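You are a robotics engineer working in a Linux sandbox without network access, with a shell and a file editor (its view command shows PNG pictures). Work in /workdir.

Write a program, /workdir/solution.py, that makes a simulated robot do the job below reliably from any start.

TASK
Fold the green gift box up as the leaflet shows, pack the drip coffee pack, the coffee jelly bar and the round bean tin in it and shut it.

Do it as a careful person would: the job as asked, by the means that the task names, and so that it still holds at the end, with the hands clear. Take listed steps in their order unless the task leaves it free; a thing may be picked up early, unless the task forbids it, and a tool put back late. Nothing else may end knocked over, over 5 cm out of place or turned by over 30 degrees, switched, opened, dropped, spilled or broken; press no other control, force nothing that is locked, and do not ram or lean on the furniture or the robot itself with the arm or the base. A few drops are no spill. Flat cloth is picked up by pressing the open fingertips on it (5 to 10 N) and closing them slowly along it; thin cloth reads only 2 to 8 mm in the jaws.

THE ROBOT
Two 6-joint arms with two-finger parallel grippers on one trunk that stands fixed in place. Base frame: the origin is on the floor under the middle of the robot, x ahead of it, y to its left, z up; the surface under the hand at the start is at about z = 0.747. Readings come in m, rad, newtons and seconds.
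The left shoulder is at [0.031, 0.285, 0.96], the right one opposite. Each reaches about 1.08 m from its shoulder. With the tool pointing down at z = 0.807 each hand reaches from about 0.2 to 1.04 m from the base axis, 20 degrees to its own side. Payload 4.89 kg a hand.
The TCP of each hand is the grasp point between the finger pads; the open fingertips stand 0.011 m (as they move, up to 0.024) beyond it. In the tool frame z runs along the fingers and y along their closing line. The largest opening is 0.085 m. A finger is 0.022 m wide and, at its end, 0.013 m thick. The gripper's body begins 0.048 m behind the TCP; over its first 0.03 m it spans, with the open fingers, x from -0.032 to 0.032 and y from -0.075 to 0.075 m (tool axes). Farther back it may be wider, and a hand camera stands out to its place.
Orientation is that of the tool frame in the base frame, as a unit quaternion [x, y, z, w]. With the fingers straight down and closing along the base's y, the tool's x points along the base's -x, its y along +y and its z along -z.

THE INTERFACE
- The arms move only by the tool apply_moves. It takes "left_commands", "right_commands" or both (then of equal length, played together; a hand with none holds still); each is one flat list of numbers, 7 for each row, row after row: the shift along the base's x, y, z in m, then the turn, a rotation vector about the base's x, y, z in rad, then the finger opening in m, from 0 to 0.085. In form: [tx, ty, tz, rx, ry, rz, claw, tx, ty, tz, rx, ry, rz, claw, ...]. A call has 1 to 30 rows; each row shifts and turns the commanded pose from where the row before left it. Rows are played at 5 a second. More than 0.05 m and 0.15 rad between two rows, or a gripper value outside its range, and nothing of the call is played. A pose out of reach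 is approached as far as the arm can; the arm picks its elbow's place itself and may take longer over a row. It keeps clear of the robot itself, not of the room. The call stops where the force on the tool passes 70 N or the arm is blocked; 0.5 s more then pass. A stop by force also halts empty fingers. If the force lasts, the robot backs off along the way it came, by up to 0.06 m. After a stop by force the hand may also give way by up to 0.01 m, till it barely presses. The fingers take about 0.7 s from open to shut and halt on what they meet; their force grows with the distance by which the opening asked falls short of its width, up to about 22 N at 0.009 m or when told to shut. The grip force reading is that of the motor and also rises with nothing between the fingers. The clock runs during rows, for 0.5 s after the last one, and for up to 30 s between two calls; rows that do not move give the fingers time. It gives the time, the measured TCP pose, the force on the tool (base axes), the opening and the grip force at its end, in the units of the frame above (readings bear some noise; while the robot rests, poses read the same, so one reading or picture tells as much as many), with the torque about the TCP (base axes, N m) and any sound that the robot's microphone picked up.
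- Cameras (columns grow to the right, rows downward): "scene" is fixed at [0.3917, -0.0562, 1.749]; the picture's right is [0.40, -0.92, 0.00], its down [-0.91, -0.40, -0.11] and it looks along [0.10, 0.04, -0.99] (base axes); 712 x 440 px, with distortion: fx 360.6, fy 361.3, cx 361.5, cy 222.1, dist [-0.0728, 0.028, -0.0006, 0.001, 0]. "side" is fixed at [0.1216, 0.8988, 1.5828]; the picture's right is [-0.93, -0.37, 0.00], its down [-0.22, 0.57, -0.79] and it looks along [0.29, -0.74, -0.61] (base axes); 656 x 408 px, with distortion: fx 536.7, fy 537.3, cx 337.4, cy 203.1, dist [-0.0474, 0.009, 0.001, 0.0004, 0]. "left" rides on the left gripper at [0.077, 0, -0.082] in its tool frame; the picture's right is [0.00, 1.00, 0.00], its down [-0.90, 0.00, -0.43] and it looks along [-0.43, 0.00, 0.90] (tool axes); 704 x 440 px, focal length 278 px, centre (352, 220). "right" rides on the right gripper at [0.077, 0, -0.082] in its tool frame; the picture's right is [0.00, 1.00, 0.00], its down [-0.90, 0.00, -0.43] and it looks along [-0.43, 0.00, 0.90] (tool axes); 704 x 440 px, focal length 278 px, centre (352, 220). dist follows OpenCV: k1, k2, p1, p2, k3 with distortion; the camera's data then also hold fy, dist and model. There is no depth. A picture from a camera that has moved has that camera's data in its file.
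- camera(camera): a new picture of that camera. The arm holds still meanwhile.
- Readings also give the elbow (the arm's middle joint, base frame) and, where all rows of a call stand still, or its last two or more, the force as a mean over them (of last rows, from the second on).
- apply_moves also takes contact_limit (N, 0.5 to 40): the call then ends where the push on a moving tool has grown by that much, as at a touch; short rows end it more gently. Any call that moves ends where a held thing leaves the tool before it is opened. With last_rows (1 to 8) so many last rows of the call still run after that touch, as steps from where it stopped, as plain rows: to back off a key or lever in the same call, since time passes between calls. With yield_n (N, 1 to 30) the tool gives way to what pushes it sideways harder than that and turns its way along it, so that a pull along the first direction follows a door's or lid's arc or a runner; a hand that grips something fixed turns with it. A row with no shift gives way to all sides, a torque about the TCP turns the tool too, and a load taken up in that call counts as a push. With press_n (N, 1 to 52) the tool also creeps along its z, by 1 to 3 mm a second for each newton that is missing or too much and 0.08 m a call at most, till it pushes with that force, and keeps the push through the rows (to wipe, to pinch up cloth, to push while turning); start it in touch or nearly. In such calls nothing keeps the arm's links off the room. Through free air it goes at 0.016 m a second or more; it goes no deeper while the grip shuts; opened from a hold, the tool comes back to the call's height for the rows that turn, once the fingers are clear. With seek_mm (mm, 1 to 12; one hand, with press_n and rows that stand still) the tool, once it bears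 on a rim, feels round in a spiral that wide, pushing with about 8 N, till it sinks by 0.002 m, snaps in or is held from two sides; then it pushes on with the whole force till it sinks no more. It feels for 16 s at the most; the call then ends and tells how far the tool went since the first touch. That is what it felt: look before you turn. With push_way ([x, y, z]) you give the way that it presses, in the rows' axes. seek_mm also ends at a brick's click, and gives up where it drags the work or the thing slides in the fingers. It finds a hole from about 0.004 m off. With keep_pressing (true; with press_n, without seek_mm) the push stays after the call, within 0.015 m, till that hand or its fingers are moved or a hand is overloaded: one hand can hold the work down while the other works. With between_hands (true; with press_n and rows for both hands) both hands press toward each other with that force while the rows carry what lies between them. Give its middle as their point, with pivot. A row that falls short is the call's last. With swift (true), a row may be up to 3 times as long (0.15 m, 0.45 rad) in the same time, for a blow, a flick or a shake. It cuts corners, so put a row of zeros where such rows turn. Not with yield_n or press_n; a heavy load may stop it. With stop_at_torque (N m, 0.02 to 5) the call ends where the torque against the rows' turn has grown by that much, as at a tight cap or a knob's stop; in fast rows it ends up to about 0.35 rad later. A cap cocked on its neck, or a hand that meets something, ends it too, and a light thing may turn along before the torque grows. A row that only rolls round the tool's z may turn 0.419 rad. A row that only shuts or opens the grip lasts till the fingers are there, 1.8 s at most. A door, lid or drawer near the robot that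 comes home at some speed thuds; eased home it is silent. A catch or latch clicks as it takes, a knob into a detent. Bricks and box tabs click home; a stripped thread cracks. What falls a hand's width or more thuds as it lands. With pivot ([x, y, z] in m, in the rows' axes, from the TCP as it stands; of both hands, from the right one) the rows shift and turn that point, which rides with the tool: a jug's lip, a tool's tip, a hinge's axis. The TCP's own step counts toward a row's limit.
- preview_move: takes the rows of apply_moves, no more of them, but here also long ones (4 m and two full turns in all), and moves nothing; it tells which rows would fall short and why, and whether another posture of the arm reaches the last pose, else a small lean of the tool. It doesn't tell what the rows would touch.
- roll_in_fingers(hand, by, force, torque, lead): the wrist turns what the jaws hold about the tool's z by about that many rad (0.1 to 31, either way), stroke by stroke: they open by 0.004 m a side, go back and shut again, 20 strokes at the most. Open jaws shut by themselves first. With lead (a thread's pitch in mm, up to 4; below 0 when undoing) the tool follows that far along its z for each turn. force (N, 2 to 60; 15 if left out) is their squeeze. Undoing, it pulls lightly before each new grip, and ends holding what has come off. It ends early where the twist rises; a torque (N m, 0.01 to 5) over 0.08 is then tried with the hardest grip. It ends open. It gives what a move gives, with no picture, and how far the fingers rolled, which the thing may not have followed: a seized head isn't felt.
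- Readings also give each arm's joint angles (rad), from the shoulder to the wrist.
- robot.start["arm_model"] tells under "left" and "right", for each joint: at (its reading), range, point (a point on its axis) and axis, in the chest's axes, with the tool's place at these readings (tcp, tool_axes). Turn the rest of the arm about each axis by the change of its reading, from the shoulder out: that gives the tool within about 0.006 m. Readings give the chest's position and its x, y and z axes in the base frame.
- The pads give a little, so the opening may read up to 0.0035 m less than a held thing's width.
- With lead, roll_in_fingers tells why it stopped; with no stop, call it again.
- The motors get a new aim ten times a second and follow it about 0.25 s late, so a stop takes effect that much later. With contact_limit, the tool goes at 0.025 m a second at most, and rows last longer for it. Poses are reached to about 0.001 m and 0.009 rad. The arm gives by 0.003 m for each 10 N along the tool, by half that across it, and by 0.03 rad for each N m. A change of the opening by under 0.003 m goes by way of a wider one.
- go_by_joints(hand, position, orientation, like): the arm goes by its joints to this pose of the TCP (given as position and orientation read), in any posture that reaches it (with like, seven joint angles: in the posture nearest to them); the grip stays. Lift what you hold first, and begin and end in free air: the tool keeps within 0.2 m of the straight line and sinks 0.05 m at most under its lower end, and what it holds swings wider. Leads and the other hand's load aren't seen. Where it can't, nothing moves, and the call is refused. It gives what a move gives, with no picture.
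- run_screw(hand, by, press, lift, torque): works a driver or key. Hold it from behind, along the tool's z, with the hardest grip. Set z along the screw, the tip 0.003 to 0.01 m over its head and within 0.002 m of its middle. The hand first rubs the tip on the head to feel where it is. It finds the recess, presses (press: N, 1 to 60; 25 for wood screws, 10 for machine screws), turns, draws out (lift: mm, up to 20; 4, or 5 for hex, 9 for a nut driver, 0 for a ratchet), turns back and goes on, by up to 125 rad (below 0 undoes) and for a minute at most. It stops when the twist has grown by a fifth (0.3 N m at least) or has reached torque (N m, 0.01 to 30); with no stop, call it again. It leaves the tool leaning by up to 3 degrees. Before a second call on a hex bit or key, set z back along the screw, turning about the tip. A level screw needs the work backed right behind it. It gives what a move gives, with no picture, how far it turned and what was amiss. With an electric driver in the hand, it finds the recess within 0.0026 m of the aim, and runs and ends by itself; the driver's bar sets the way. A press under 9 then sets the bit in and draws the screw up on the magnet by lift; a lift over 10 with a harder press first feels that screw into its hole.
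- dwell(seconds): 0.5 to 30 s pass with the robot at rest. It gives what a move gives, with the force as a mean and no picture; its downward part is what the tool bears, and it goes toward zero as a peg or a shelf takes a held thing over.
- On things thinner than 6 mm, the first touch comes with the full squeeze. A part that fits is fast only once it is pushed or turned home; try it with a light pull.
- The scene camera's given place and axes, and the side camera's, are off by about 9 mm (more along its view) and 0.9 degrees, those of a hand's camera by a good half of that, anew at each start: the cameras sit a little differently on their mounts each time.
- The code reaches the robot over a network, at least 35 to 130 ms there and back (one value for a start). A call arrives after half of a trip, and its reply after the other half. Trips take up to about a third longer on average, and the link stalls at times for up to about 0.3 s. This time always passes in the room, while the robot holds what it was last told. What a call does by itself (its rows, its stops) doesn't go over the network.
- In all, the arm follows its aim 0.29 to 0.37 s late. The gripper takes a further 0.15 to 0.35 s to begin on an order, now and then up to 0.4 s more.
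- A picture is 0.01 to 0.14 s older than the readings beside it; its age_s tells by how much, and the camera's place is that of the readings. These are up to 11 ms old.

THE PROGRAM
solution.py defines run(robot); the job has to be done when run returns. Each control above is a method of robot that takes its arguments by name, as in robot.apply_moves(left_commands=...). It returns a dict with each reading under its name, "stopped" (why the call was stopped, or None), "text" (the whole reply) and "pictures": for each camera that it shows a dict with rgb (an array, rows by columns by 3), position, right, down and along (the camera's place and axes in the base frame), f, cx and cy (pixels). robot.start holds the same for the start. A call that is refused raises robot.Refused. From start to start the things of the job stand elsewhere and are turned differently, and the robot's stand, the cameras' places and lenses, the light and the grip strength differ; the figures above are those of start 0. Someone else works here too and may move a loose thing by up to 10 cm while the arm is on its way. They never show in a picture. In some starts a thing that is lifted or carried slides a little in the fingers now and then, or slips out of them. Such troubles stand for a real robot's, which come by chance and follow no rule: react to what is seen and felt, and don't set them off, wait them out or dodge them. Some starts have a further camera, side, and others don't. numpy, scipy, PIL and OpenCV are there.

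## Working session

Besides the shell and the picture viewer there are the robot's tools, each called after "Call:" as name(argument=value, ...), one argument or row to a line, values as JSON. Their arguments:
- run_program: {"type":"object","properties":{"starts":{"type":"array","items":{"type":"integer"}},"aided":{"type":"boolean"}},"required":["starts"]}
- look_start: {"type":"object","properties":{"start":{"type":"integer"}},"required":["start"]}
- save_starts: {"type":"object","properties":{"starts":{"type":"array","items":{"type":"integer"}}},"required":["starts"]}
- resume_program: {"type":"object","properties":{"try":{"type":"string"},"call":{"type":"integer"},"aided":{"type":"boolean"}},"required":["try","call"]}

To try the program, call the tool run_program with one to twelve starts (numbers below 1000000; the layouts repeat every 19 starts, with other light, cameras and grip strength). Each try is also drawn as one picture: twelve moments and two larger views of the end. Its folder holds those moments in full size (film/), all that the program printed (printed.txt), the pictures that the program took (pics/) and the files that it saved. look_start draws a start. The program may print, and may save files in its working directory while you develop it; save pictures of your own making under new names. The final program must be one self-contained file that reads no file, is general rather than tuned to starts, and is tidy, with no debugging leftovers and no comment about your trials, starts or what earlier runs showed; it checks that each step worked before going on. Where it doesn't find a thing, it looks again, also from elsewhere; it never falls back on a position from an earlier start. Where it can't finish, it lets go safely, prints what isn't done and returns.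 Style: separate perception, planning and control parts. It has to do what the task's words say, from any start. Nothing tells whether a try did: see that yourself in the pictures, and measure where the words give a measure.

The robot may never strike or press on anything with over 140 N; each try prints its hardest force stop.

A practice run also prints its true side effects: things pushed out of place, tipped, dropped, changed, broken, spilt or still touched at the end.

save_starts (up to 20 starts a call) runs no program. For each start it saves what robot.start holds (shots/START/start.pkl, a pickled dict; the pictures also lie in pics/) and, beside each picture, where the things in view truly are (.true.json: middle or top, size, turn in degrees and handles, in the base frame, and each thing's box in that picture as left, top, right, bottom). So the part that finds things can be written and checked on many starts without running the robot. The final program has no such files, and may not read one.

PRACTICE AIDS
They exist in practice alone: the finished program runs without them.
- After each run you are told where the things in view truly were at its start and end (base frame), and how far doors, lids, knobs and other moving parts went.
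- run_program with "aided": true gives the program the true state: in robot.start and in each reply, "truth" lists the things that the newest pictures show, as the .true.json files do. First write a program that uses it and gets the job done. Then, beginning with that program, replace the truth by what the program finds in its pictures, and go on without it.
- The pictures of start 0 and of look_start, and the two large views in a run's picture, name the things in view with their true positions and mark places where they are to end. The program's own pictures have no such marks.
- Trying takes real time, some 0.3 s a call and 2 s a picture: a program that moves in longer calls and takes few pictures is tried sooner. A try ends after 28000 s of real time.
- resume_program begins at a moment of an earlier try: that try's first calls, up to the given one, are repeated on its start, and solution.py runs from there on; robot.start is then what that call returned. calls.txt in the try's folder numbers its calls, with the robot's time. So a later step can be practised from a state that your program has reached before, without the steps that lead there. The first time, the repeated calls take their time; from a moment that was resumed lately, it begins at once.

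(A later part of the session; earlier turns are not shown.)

```bash
cd /workdir; for r in 080 082; do echo == $r; grep -nE " li=|TRIAL" runs/${r}_start160/log.txt | grep -B1 -A1 " li=" | cut -c1-230 | tail -n +2| head -12; done; n=$(grep -n " li=8" runs/082_start160/log.txt | head -1 | cut -d: -f1); sed -n "$((n-6)),$((n+2))p" runs/082_start160/log.txt | cut -c1-200
```

```text
== 080
28:TRIAL 13 0 0 real e -3.9 z 14.5 -> e -3.8 du 1.5 gap 27.7 yaw 0->-1
--
105:TRIAL 17 0 0 real e 0.9 z 14.5 -> e 1.5 du -0.2 gap 27.7 yaw -1->0
115:  432 667s  L[-1,11,31]w20.9 y=11 lb=93 li=87 jel=(607,31,12,2,0)
116:TRIAL 17 0 3 real e 5.9 z 37.8 -> e 4.4 du -0.3 gap 23.7 yaw 0->1
--
182:TRIAL 13 0.2 -9 real e -10.1 z 12.6 -> e -7.0 du 3.7 gap 28.1 yaw -0->3
190:  500 773s  L[0,-1,-1]w0.0 y=-20 lb=97 li=84 jel=(608,0,12,3,0)
193:TRIAL 13 0.2 -6 real e -5.7 z 12.7 -> e -2.4 du 3.2 gap 27.9 yaw -0->-1
== 082
29:TRIAL err 2.3 u -7->-3 v -21 yaw -1->2 box 0
--
194:TRIAL err 2.7 u -2->-3 v -25 yaw 12->-1 box 5
201:  510 804s push:1592 L[0,0,0]w0.1 y=100 lb=97 li=83 jel=(604,112,12,-18,0)
205:TRIAL err 2.0 u -3->-4 v -26 yaw -18->0 box 6
  504 794s  L[0,0,1]w39.6 
  505 795s  L[0,0,0]w39.6 
  506 797s  L[0,-1,1]w32.0 
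  507 799s  L[2,0,-1]w32.0 jel=(604,109,12,-19,0)
  508 801s  L[0,0,0]w37.3 
  509 802s  L[0,0,0]w37.3 
  510 804s push:1592 L[0,0,0]w0.1 y=100 lb=97 li=83 jel=(604,112,12,-18,0)
  511 806s push:1593 L[1,0,-1]w0.1 
  512 809s push:1594 L[0,0,0]w0.1 yaw=0 jel=(602,75,12,0,0)
```

```bash
cd /workdir; wc -l src/*.py; cat dev/build.sh
```

```text
   97 src/00_head.py
  175 src/10_model.py
  360 src/20_vision.py
  357 src/30_plan.py
  110 src/40_control.py
  617 src/50_job.py
   13 src/60_run.py
 1729 total
#!/bin/bash
# build.sh final | build.sh "stop=3,tries=2" | build.sh "stop=9" RUN STEP
cd /workdir; cat src/*.py > solution.py
[ "$1" = final ] && exit 0
X=""
if [ -n "$2" ]; then f=$(ls -d /workdir/runs/$2*/ | head -1)state$3.pkl; c=$(python3 -c "import pickle;print(pickle.load(open('$f','rb'))['call'])"); X="state='$f',call=$c,"; echo "resume $(basename $(dirname $f)) call $c"; fi
printf "\n\nCFG=dict($X$1)\n" >> solution.py; cat dev/tail.py >> solution.py
```

```bash
cd /workdir; cat src/50_job.py
```

```text
# ======================================================================================
# The job
# ======================================================================================

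PINCHED = 0.0008                        # an opening over this has card between the fingers
LID_PARTS = ("back", "lid", "tuck", "left wing", "right wing")


def strip_parts(hand):
    return tuple(f"{hand} {part}" for part in ("outer", "bridge", "inner"))


def distance(one, other):
    return float(np.hypot(one.x - other.x, one.y - other.y))


def check(condition, trouble):
    if not condition:
        raise Mishap(trouble)


class Job:
    """The steps of the job. Each checks its own result and raises Mishap if it is not there."""

    def __init__(self, robot):
        self.arms, self.eyes = Arms(robot), Eyes(robot)
        self.box = self.layout = None
        self.holder = None              # the hand that pinches the front wall
        self.carrier = None             # the hand that carries a good
        self.load = None                # that good, where it lay
        self.fallen = set()             # the kinds that may have tumbled, since carrying them went wrong
        self.clicks_before = {}         # side -> the clicks heard before its wall was first rolled over

    def steps(self):
        """What each step is to do, its action, and the folds that it may change."""
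        ears = {hand: (f"{hand} front ear", f"{hand} back ear", "back") for hand in HANDS}
        return [
            ("find the blank", self.survey, ()),
            ("move the goods out of the way", self.clear_table, ()),
            ("raise the front wall", self.raise_front, ("front",)),
            ("slide the blank into place", self.place_blank, ("front",)),
            ("fold the front and back walls", self.fold_walls, ("front", "back")),
            *[(f"fold the {hand} ears in", partial(self.fold_ears, hand), ears[hand]) for hand in ("right", "left")],
            *[(f"raise the {hand} wall", partial(self.raise_side, hand), strip_parts(hand)) for hand in HANDS],
            *[(f"roll the {hand} wall over", partial(self.roll_side, hand), strip_parts(hand)) for hand in HANDS],
            ("slide the box into place", self.place_box, ()),
            *[(f"pack the {kind.name}", partial(self.pack, kind), ()) for kind in GOODS],
            ("fold the lid's wings and tuck flap", self.fold_flaps, LID_PARTS),
            ("shut the lid", self.shut_lid, LID_PARTS),
        ]

    def attempt(self, action, folds, tries=4):
        for tried in range(tries):
            try:
                if tried:
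                    self.withdraw()
                if tried and self.layout is not None:
                    self.look(*folds)
                return action()
            except Mishap as mishap:
                print(f"Trouble: {mishap}.")
        raise Mishap("it failed at every try")

    # ---- Looking, and getting about

    def park(self, *hands):
        self.arms.move({hand: lookout(self.box, hand) for hand in hands or HANDS})

    def free_hands(self):
        return [hand for hand in HANDS if self.arms.aim[hand].tip[2] > TABLE + 0.22 and hand != self.carrier]

    def expect(self, folds):
        self.box = self.box.changed(folds)

    def look(self, *unsure):
        """Finds the box anew; if the pictures do not settle it, from other places too. Returns the views."""
        views = []
        for elsewhere in (None, (0.16, -0.05, 0.33), (0.3, 0.05, 0.36)):
            if elsewhere and self.free_hands():
                self.arms.move({hand: lookout(self.box, hand, *elsewhere) for hand in self.free_hands()})
            views = self.eyes.views() + views[:3]
            for view in views[:3]:
                view.keep_to(self.layout.backdrop)
            for far in (False, True):
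                box, agreement, doubt = fit_box(views, self.box, unsure, far)
                if agreement > 0.55 and doubt < 0.002:
                    self.box = box
                    return views
        raise Mishap("the box was not seen as it should be")

    def close_in(self, plan):
        """Takes the hands to the poses that `plan` gives for the box, and follows the box if it has been moved."""
        for _ in range(4):
            known = self.box
            self.arms.move(plan(known))
            self.look()
            if distance(known, self.box) < 0.007 and abs(known.yaw - self.box.yaw) < 3:
                self.box = known
                return
            self.arms.move({hand: self.arms.aim[hand].shifted(0.08 * Z) for hand in plan(known)})
        raise Mishap("the box does not stay where it is")

    def withdraw(self):
        """Lets go of everything, a carried good where it came from, and takes both hands up and clear.
        A move that fails does not keep the next from being tried."""
        arms = self.arms
        if self.carrier:
            self.fallen.add(self.load.kind)
        for hand in HANDS:
            if hand == self.carrier and arms.width(hand) > 0.01:
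                with suppress(Mishap):
                    back = good_grip(self.load, hand, HIGH, arms.aim[hand].heading)
                    arms.go(hand, [arms.at_level(hand, back.tip[2]), back, back.shifted((LOW - HIGH) * Z)])
                    arms.shift(hand, -(LOW + 0.001) * Z, contact_limit=4)
            if arms.aim[hand].tip[2] < TABLE + 0.22:
                with suppress(Mishap):
                    if arms.width(hand) > PINCHED:
                        arms.grip(hand, min(WIDE, arms.width(hand) + 0.015))
                    arms.lift_off(hand, arms.aim[hand].rot.apply(-0.06 * Z))
                with suppress(Mishap):
                    arms.go(hand, within_reach(hand, arms.at_level(hand, max(TABLE + 0.25, arms.aim[hand].tip[2]))))
        self.holder = self.carrier = None
        if self.box is not None:
            self.park()

    def hold_front(self, hand, wall, **style):
        """Pinches the front wall and brings it to an angle; `style` goes to front_grip."""
        arms = self.arms
        if self.holder != hand:
            self.let_front_go()
            angle, width = max(70, self.box.value("front")), 0.04 if self.box.value("front") > 70 else 0.06
            self.close_in(lambda box: {hand: [front_grip(box, hand, angle, 0, width, **{**style, "height": height})
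                                              for height in (0.16, 0.1)]})
            arms.go(hand, front_grip(self.box, hand, angle, 0, width, **style), speed=0.1)
            arms.grip(hand, 0.0)
            self.holder = hand
        arms.go(hand, front_grip(self.box, hand, wall, **style), speed=0.1)
        self.check_hold()
        self.expect({"front": wall})
        self.look()

    def check_hold(self):
        check(self.arms.width(self.holder) > PINCHED, "the front wall is not between the fingers")

    def let_front_go(self):
        if self.holder is not None:
            hand, self.holder = self.holder, None
            self.arms.grip(hand, 0.04)
            self.arms.shift(hand, self.arms.aim[hand].rot.apply(-0.07 * Z))
            self.arms.shift(hand, 0.08 * Z)
            self.park(hand)

    # ---- The table

    def survey(self):
        """Finds the blank, and from views of it all round learns the cameras' errors and the free table."""
        blank = find_blank(self.eyes.first_views()) if self.box is None else None
        for place in (Placed(0.6, 0.0), Placed(0.45, 0.15), Placed(0.7, -0.1)):
            if blank is None:
                self.arms.move({hand: lookout(place, hand, 0.3, height=0.33) for hand in HANDS})
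                blank = find_blank(self.eyes.views())
        check(blank is not None, "the blank was not seen")
        self.box, middle, views = blank, Placed(*blank.point(0.05, 0, 0)[:2]), []
        for hand in HANDS:
            for heading in (65, -65):
                self.arms.move({hand: lookout(middle, hand, 0.03, 0, 0.24, heading * SIDE[hand]),
                                OTHER[hand]: lookout(middle, OTHER[hand], 0.33, -0.03, 0.3)}, spin=42)
                views += self.eyes.views(hand, *([OTHER[hand]] if heading > 0 else []))
        self.park()
        views += self.eyes.views(*self.eyes.mounts)
        blank = self.eyes.calibrate(views)
        check(blank is not None, "the views of the blank do not agree")
        self.box, self.layout = blank, Layout(find_table(views, blank), blank)

    def find(self, *kinds):
        """The goods of these kinds, sought from ever other places until all are seen."""
        found = {}
        for elsewhere in (None, (0.42, 0, 0.3), (0.3, 0.15, 0.3), (0.12, -0.1, 0.33)):
            if elsewhere:
                self.arms.move({hand: lookout(self.box, hand, *elsewhere) for hand in self.free_hands()})
            views = self.eyes.views()
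            found = {kind: found.get(kind) or find_good(views, kind, self.layout.table, kind in self.fallen)
                     for kind in kinds}
            if all(found.values()):
                return list(found.values())
        raise Mishap("not seen: " + ", ".join(kind.name for kind, good in found.items() if good is None))

    def pick(self, good):
        """Picks a good up after a last look from close by, and returns the hand that has it."""
        arms, kind = self.arms, good.kind
        hand, height, heading = "left" if good.y > self.box.y else "right", 0.15, 0.0
        for _ in range(6):
            arms.go(hand, good_grip(good, hand, height, heading, WIDE))
            heading = arms.aim[hand].heading
            known, good = good, find_good(self.eyes.views(hand), kind, around(good, 0.16), kind in self.fallen)
            check(good is not None, f"the {kind.name} is not where it was")
            check(has_room(good, self.box, 0.07), f"the {kind.name} lies too near the box")
            if height < 0.1 and distance(known, good) < 0.005:
                break
            if height < 0.1:
                arms.go(hand, good_grip(known, hand, 0.15, heading, WIDE))
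            height = 0.05 if distance(known, good) < 0.03 and height > 0.1 else 0.15
        else:
            raise Mishap(f"the {kind.name} does not stay where it is")
        width = good.kind.width + 0.02
        arms.go(hand, good_grip(good, hand, 0.025, heading, width), rest=1)
        touched = arms.go(hand, good_grip(good, hand, 0, heading, width), contact_limit=6)
        check(not touched, f"the fingers met something beside the {kind.name}")
        arms.grip(hand, 0.0)
        self.check_grip(hand, good.kind)
        self.carrier, self.load = hand, good
        self.carry(good_grip(good, hand, LOW, heading))
        return hand

    def check_grip(self, hand, kind):
        check(abs(self.arms.width(hand) - kind.width) < 0.005, f"the {kind.name} is not in the fingers")

    def carry(self, path):
        self.arms.go(self.carrier, path, speed=0.18, carrying=True)
        self.check_grip(self.carrier, self.load.kind)

    def put_down(self, place, slack, level=0.0):
        """Lowers the carried good to a level above the table, opens by `slack` and rises. It may touch down
        early if it has slid in the fingers, or if they meet another good."""
        arms, hand = self.arms, self.carrier
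        arms.go(hand, good_grip(place, hand, level - 0.001), contact_limit=4, carrying=True)
        above = arms.measured(hand).tip[2] - good_grip(place, hand).tip[2]
        check(above < 0.035, f"the {place.kind.name} does not go down")
        self.carrier = None
        arms.grip(hand, place.kind.width + slack)
        arms.go(hand, good_grip(place, hand, 0.04, width=place.kind.width + slack), speed=0.1)
        arms.go(hand, good_grip(place, hand, 0.12, width=place.kind.width + slack))

    def clear_table(self):
        """Parks the goods that lie where the blank or the fingers will pass."""
        for _ in range(6):
            goods, zone = self.find(*GOODS), self.layout.keep_clear(self.box)
            in_the_way = [good for good in goods if (footprint(good, 0.005) & zone).any()]
            if not in_the_way:
                return
            good = max(in_the_way, key=lambda good: distance(good, self.box))
            place = self.layout.parking_place(good, [other for other in goods if other is not good], zone)
            check(place is not None, f"there is no room for the {good.kind.name}")
            self.carry(good_grip(place, self.pick(good), LOW))
            self.put_down(place, 0.02)
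            self.park()
            self.look()
        raise Mishap("the goods are still in the way")

    # ---- The front and the back wall

    def raise_front(self):
        """Lifts the flat wall by its edge, then pushes it up from below; the other hand holds the floor."""
        if self.box.value("front") > 40:
            return
        arms = self.arms
        hand = "left" if sin(self.box.yaw) < 0.1 else "right"
        other, v = OTHER[hand], LIFT_V * SIDE[hand] * (1 if cos(self.box.yaw) > 0 else -1)
        self.close_in(lambda box: {hand: edge_finger(box, v, -0.135, 0.08),
                                   other: floor_hold(box, other, v).shifted(0.08 * Z)})
        for _ in range(5):
            arms.hold_down(other, floor_hold(self.box, other, v), 13)
            if self.box.value("front") >= 13:
                break
            # A first small lift leaves the edge a little above the table, where the finger's face can carry it.
            top, rests_at = (0.02, 3) if self.box.value("front") < 2 else (0.042, 22)
            arms.go(hand, edge_finger(self.box, v, -FRONT_U - 0.005, 0.012))
            arms.go(hand, edge_finger(self.box, v, -FRONT_U - 0.005, -0.004), speed=0.03, rest=1)
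            arms.go(hand, edge_ramp(self.box, v, top), speed=0.03)
            arms.wait(4)
            arms.go(hand, edge_finger(self.box, v, -0.135, 0.06))
            arms.lift_off(other, 0.015 * Z)
            self.box = self.box.moved(0.007, 0).changed({"front": rests_at})
            self.look("front")
        else:
            raise Mishap("the front wall's edge did not come up")
        arms.go(hand, wall_push(self.box, v), speed=0.1)
        arms.wait(3)
        arms.shift(hand, self.box.way(-0.03, 0, 0.06))
        arms.lift_off(other)
        arms.move({side: arms.aim[side].shifted(0.1 * Z) for side in HANDS})
        self.park()
        self.expect({"front": 52})
        self.look("front")
        check(self.box.value("front") > 40, "the front wall did not stay up")

    def place_blank(self):
        """Slides and turns the blank by its front wall to where both hands can work on it."""
        goal = self.layout.folding_place(self.box)
        route = self.layout.route(self.box, goal)
        hand = "left" if np.mean([stop.point(-FLOOR_U, 0, 0)[1] for stop in route]) > goal.y else "right"
        span = route[-1].yaw - route[0].yaw
        roll = min((-90, 90), key=lambda roll: abs(wrap(self.box.yaw - SIDE[hand] * roll) + span / 2))
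        self.arms.go(OTHER[hand], lookout(goal, OTHER[hand], 0.33))
< truncated lines 295-320 >
...  arms.go(hand, flip[:6:-1], speed=0.15)
            arms.lift_off(other)
            arms.shift(other, vec(0, 0.15, 0.12))
            self.park(other)
            arms.go(hand, flip[6::-1], speed=0.15)
            self.check_hold()
            self.expect({"back": 60})
            self.look("back")
        overfold = [front_grip(self.box, hand, wall) for wall in (90, 105, 120, 136.5)]
        arms.go(hand, overfold, speed=0.1)
        arms.wait(9)
        arms.go(hand, overfold[::-1], speed=0.1)
        self.let_front_go()
        self.expect({"front": 80})
        self.look("front", "back")
        check(self.box.value("front") > 70 and self.box.value("back") > 48, "the walls did not stay up")

    # ---- The side walls

    def fold_ears(self, hand):
        arms, s = self.arms, SIDE[hand]
        self.hold_front(OTHER[hand], 80)
        ears = {wall: f"{hand} {wall} ear" for wall in ("front", "back")}
        arms.go(hand, self.box.hand((-0.05, s * 0.22, 0.2), DOWN))
        for wall, ear in ears.items():
            if self.box.value(ear) < 65:
                sweep, way = ear_sweep(self.box, hand, wall), self.box.way
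                arms.go(hand, [sweep[0].shifted(way(0, s * 0.07, 0.09)), sweep[0].shifted(way(0, s * 0.045, 0.015)),
                               sweep[0]])
                arms.go(hand, sweep[1:], speed=0.1)
                arms.wait(7)
                arms.go(hand, [sweep[-2], sweep[-3], sweep[-3].shifted(way(0, s * 0.02, 0.005)),
                               sweep[-3].shifted(way(-0.02, s * 0.06, 0.07))])
                self.expect({ear: 80})
        arms.shift(hand, 0.08 * Z)
        self.park(hand)
        self.look(*ears.values(), "back")
        check(all(self.box.value(ear) >= 65 for ear in ears.values()), f"the {hand} ears did not stay in")

    def raise_side(self, hand):
        """Tips the box a little to get a finger under the side strip, and folds that upright."""
        arms, other, s = self.arms, OTHER[hand], SIDE[hand]
        self.hold_front(other, 80)
        box, level = self.box, arms.aim[other]

        def arc(*stops):
            return [strip_finger(box, hand, *stop) for stop in stops]

        arms.go(hand, arc((0.2, 35), (0.16, 7)))
        arms.go(other, level.turned(turn(box.way(1, 0, 0), s * 8), box.point(0, -s * FLOOR_V, 0)), speed=0.1)
        arms.go(hand, arc((0.14, 8), (0.12, 10)), speed=0.1)
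        arms.go(other, level, speed=0.1)
        # The finger keeps near the strip's free end until that is steeper than the hand, or it jams on a knuckle.
        rise = arc((0.11, 15), (0.107, 25), (0.104, 42), (0.09, 58), (0.07, 70), (0.054, 79), (0.047, 91, 38))
        arms.go(hand, rise, speed=0.1)
        arms.wait(5)
        arms.go(hand, rise[-2:1:-1] + arc((0.14, 20), (0.2, 35)))
        self.park(hand)
        self.expect({f"{hand} outer": 48})
        self.look(f"{hand} outer")
        check(self.box.value(f"{hand} outer") > 35, f"the {hand} wall did not stay up")

    def square_walls(self, hand):
        """With the front wall pinched upright, draws the back wall upright by its ear and keeps both ears down."""
        arms, box = self.arms, self.box
        arms.go(hand, [box.hand((-0.02, SIDE[hand] * 0.17, 0.22), DOWN, 0.068),
                       *[ear_press(box, hand, u, z) for u, z in ((0, 0.2), (0.02, 0.1), (0.033, 0.078))]])
        arms.go(hand, ear_press(box, hand, 0.033, 0.069), speed=0.05)
        arms.press(hand, 4)
        for _ in range(3):
            arms.shift(hand, box.way(-0.012, 0, 0), speed=0.02, rest=3, press_n=5, push_way=[0, 0, -1])
        arms.press(hand, 12, keep=True, rest=8)
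        pressed_to = arms.measured(hand).tip[2] - ear_press(box, hand, 0, EAR_TOP).tip[2]
        check(-0.006 < pressed_to < 0.003, f"the {hand} ears are not held down")
        self.expect({"back": 86})

    def roll_side(self, hand):
        """Rolls a side strip over the ears and presses its tabs home. The ears pass under it only while the front
        and the back wall stand upright, which the other hand sees to until one side is locked."""
        arms, other = self.arms, OTHER[hand]
        locked = self.box.value(f"{other} inner") > 70
        self.hold_front("left" if locked else hand, 89)
        if not locked:
            self.square_walls(other)
            self.let_front_go()
        clicks, box = self.clicks_before.setdefault(hand, arms.clicks), self.box

        def path(*stops):
            return [roll_finger(box, hand, *stop) for stop in stops]

        arms.go(hand, path((0.24, 0.14), (0.21, 0.075)))
        arms.go(hand, path((0.18, 0.078), (0.145, 0.102), (0.11, 0.115), (0.085, 0.112), (0.065, 0.098), (0.055, 0.08),
                           (0.055, 0.06)), speed=0.08)
        arms.go(hand, path((0.058, 0.045, 0.036), (0.064, 0.03, 0.029)), speed=0.05)
        for stop in path((0.072, 0.018, 0.02), (0.080, 0.014, 0.012), (0.084, 0.014, 0.008), (0.0865, 0.014, 0.003)):
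            arms.go(hand, stop, speed=0.03, rest=3)
        check(arms.width(hand) < 0.011, f"the {hand} inner wall did not come flat")
        arms.go(hand, path((0.074, 0.014, 0.03)), rest=2)
        arms.go(hand, path((0.074, 0.09, 0.03), (0.09, 0.11, 0.03)))
        arms.go(hand, rim_press(box, hand, 0.09), rest=2)
        arms.go(hand, rim_press(box, hand, 0.072), speed=0.05)
        for force in (8, 16, 25):
            if force == 8 or arms.clicks < clicks + 2:
                arms.press(hand, force)
        arms.lift_off(hand)
        if not locked:
            arms.lift_off(other, 0.05 * Z)
            arms.shift(other, box.way(-0.03, SIDE[other] * 0.03, 0.06))
        self.let_front_go()
        self.park()
        self.expect(dict.fromkeys((*strip_parts(hand), f"{hand} front ear", f"{hand} back ear"), 90))
        check(arms.clicks >= clicks + 2, f"the {hand} tabs did not click home")
        self.look("back")

    def place_box(self):
        goal = self.layout.packing_place(self.box)
        if distance(self.box, goal) > 0.015 or abs(self.box.yaw) > 8:
            self.move_box(goal)

    def move_box(self, goal):
        """Slides the folded box by the top of its front wall, above any goods in it."""
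        self.hold_front("left", 89, height=0.042)
        self.slide([goal])
        self.look()
        check(distance(self.box, goal) < 0.02, "the box did not arrive")

    # ---- Packing and shutting

    def pack(self, kind):
        """Sets a good down in the box where the fingers have room, and slides it toward its place."""
        hand, v, (start, end), nudges = "left", 0.0, SLOTS[kind], 0
        for _ in range(6):
            good = self.find_inside(kind, hand, v)
            if good is None:
                self.park()
                good, = self.find(kind)
                if is_in_box(good, self.box):       # it lies on another good, which leaves the lid room enough
                    return
                hand, v = self.bring(good), start
            elif nudges < 3 and not is_in_place(good, self.box):
                nudge = self.topple if good.kind.is_tall else self.push
                nudge(good, hand)
                v, nudges = end, nudges + 1
            else:
                self.park(hand)
                return
        raise Mishap(f"the {kind.name} is not in the box")

    def find_inside(self, kind, hand, v):
        """The good of this kind in the box, or None. It takes two views to tell how a fallen one lies."""
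        views, fallen = [], kind in self.fallen
        for place in (-0.05, 0.05) if fallen else (v,):
            self.arms.go(hand, over_box(self.box, place), rest=1)
            views += [view for view in self.look() if view.name == hand]
        good = find_good(views, kind, around(self.box, FLOOR_V), fallen, 0.12)
        return good if good is not None and is_in_box(good, self.box) else None

    def bring(self, good):
        """Takes a good from the table into the box, and returns the hand that did it."""
        kind = good.kind
        if not has_room(good, self.box):
            self.move_box(away_from(good, self.box))
            good, = self.find(kind)
        hand = self.pick(good)
        self.carry(way_to_box(self.arms.aim[hand], hand, self.box, self.load.kind))
        self.look()
        slot = in_box(self.box, self.load.kind, SLOTS[kind][0])
        self.carry([good_grip(slot, hand, height) for height in (HIGH, 0.075)])
        self.put_down(slot, 0.005, BETWEEN if kind == TIN else 2 * HALF_CARD)
        return hand

    def push(self, good, hand):
        arms, (first, last, back) = self.arms, good_push(self.box, good)
        arms.go(hand, [first.shifted(back + above * Z) for above in (0.08, 0.015)], speed=0.15, rest=1)
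        if not arms.go(hand, first.shifted(back), contact_limit=5):
            arms.go(hand, [first, last, last, last.shifted(back), last.shifted(back + 0.02 * Z)], speed=0.04)
        arms.go(hand, arms.at_level(hand, first.tip[2] + HIGH))

    def topple(self, good, hand):
        """Lays a good flat that stands tall in the box, where a push would lean it on the wall."""
        arms, (top, shift) = self.arms, toppling(self.box, good)
        arms.go(hand, top.shifted(0.012 * Z))
        arms.go(hand, top.shifted(0.002 * Z), speed=0.05)
        arms.press(hand, 4)
        arms.shift(hand, shift, speed=0.04, press_n=4, push_way=[0, 0, -1])
        arms.lift_off(hand, HIGH * Z)

    def fold_flaps(self):
        if lid_angle(self.box) < 15:
            self.place_box()
        if self.box.value("tuck") < 45:
            self.fold_wings()
        else:
            self.clamp_lid()
        self.fold_tuck()

    def fold_wings(self):
        """Folds both wings in and leads them between the side walls, where they stay. Ends with the lid clamped."""
        arms = self.arms
        wings = {hand: self.box.value(f"{hand} wing") for hand in HANDS}
        wings = {hand: 93 if wing > FOLDED else wing for hand, wing in wings.items()}
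        self.close_in(lambda box: {hand: way_to_wing(box, hand, wings[hand]) for hand in HANDS})
        box = self.box

        def both(stops, **how):
            arms.move({hand: [wing_fork(state, hand, wings[hand] if wing is None else wing, width)
                              for state, wing, width in stops] for hand in HANDS}, **how)

        def leave(hand):
            fork = partial(wing_fork, with_lid(box, AJAR - 1), hand, 93, 0.03)
            arms.go(hand, fork(aside=0.001), rest=2)
            arms.go(hand, fork(aside=0.008), speed=0.05)
            arms.go(hand, [fork(0.04, 0.008), fork(0.055, 0.09)], speed=0.12)

        both([(box, None, 0.04)], speed=0.1)
        if lid_angle(box) > 15 and min(wings.values()) < FOLDED:
            both([(box, None, 0.0)], rest=3)
            both([(with_lid(box, shut), None, 0.0) for shut in np.linspace(lid_angle(box), 0, 6)], speed=0.08)
            box = with_lid(box, 0)
        both([(box, None, 0.005)], rest=3)
        inward = [wing for wing in (20, 40, 60, 80, 100, 94) if wing > min(wings.values())]
        both([(box, wing, 0.005) for wing in inward], speed=0.1, spin=34)
        both([(box, 94, 0.0)], rest=3)
        check(all(arms.width(hand) > PINCHED for hand in HANDS), "a wing is not between the fingers")
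        if lid_angle(box) < 40:
            both([(with_lid(box, shut), 93, 0.0) for shut in np.linspace(lid_angle(box), 59, 7)[1:]], speed=0.08)
            arms.wait(8)
            box = with_lid(box, 59)
        both([(with_lid(box, shut), 93, 0.0) for shut in np.linspace(lid_angle(box), AJAR - 1, 4)[1:]], speed=0.08)
        leave("left")
        self.box = with_lid(box, AJAR, **{"left wing": 87, "right wing": 93})
        self.look()
        self.box = with_lid(self.box, AJAR)
        self.clamp_lid()
        leave("right")
        self.expect({"right wing": 87})
        self.look("right wing")
        check(self.box.value("right wing") > FOLDED, "the right wing is outside its wall")

    def clamp_lid(self):
        """The left hand holds the lid still, leaving room for the tuck flap's swing."""
        arms, clamp = self.arms, partial(lid_clamp, self.box, "left")
        arms.go("left", [clamp(0.13), clamp(0.06)])
        arms.go("left", clamp(0), speed=0.06)
        arms.grip("left", WING_DEPTH - 0.008)
        self.check_clamp()

    def check_clamp(self):
        check(self.arms.width("left") > WING_DEPTH - 0.006, "the lid and its left wing are not between the fingers")

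    def fold_tuck(self):
        """Folds the tuck flap far enough to set its crease. The finger stays on it when the lid is let go."""
        arms, box, start = self.arms, with_lid(self.box, AJAR), self.box.value("tuck")
        arms.go("right", [tuck_finger(box, "right", start, gap=0.04).shifted(box.way(0, -0.13, 0.02)),
                          tuck_finger(box, "right", start, gap=0.03)])
        arms.go("right", [tuck_finger(box, "right", tuck, back=25 if tuck > 100 else 20)
                          for tuck in (start, 10, 30, 50, 70, 90, 110, 125, 135) if tuck >= start], speed=0.08)
        arms.wait(7)
        arms.go("right", [tuck_finger(box, "right", tuck, 0.037) for tuck in (115, 95)], speed=0.08)
        self.check_clamp()
        arms.grip("left", 0.072)
        arms.shift("left", arms.aim["left"].rot.apply(-0.12 * Z), speed=0.1)
        self.park("left")
        self.box = with_lid(box, 37, tuck=97)
        self.look()

    def shut_lid(self):
        """Swings the tuck flap's edge in behind the front wall and, without letting go, presses the lid down.
        Only a flap that is inside keeps the lid from springing up again."""
        arms, hand = self.arms, "right"
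        path = lid_closing(self.box, hand)
        if hand in self.free_hands():
            astride = path[0].opened(WIDE)
            arms.go(hand, [astride.shifted(astride.rot.apply(-away * Z)) for away in (0.08, 0.03)])
            arms.go(hand, astride, speed=0.05)
            arms.grip(hand, path[0].width)
        arms.go(hand, path, speed=0.04, spin=15)
        arms.wait(8)
        arms.shift(hand, 0.08 * Z)
        self.park()
        arms.wait(3)
        self.box = with_lid(self.box, 90, **dict.fromkeys(LID_PARTS[2:], 88))
        self.look("lid", "tuck", "left wing", "right wing")
        check(min(lid_angle(self.box), self.box.value("tuck")) > 77, "the lid is not shut with its tuck flap inside")
        check(all(self.box.value(f"{side} wing") > FOLDED for side in HANDS), "a wing is outside its wall")
        self.press_lid_home(hand)

    def press_lid_home(self, hand):
        """The last few degrees do not show in the pictures, so they are felt."""
        arms, level = self.arms, lid_edge(self.box)
        arms.go(hand, [level.shifted(above * Z) for above in (0.1, 0.03)])
        arms.go(hand, level, contact_limit=15)
        above = arms.measured(hand).tip[2] - level.tip[2]
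        arms.shift(hand, 0.08 * Z)
        self.park(hand)
        check(above < 0.003, "something keeps the lid from coming level")
```

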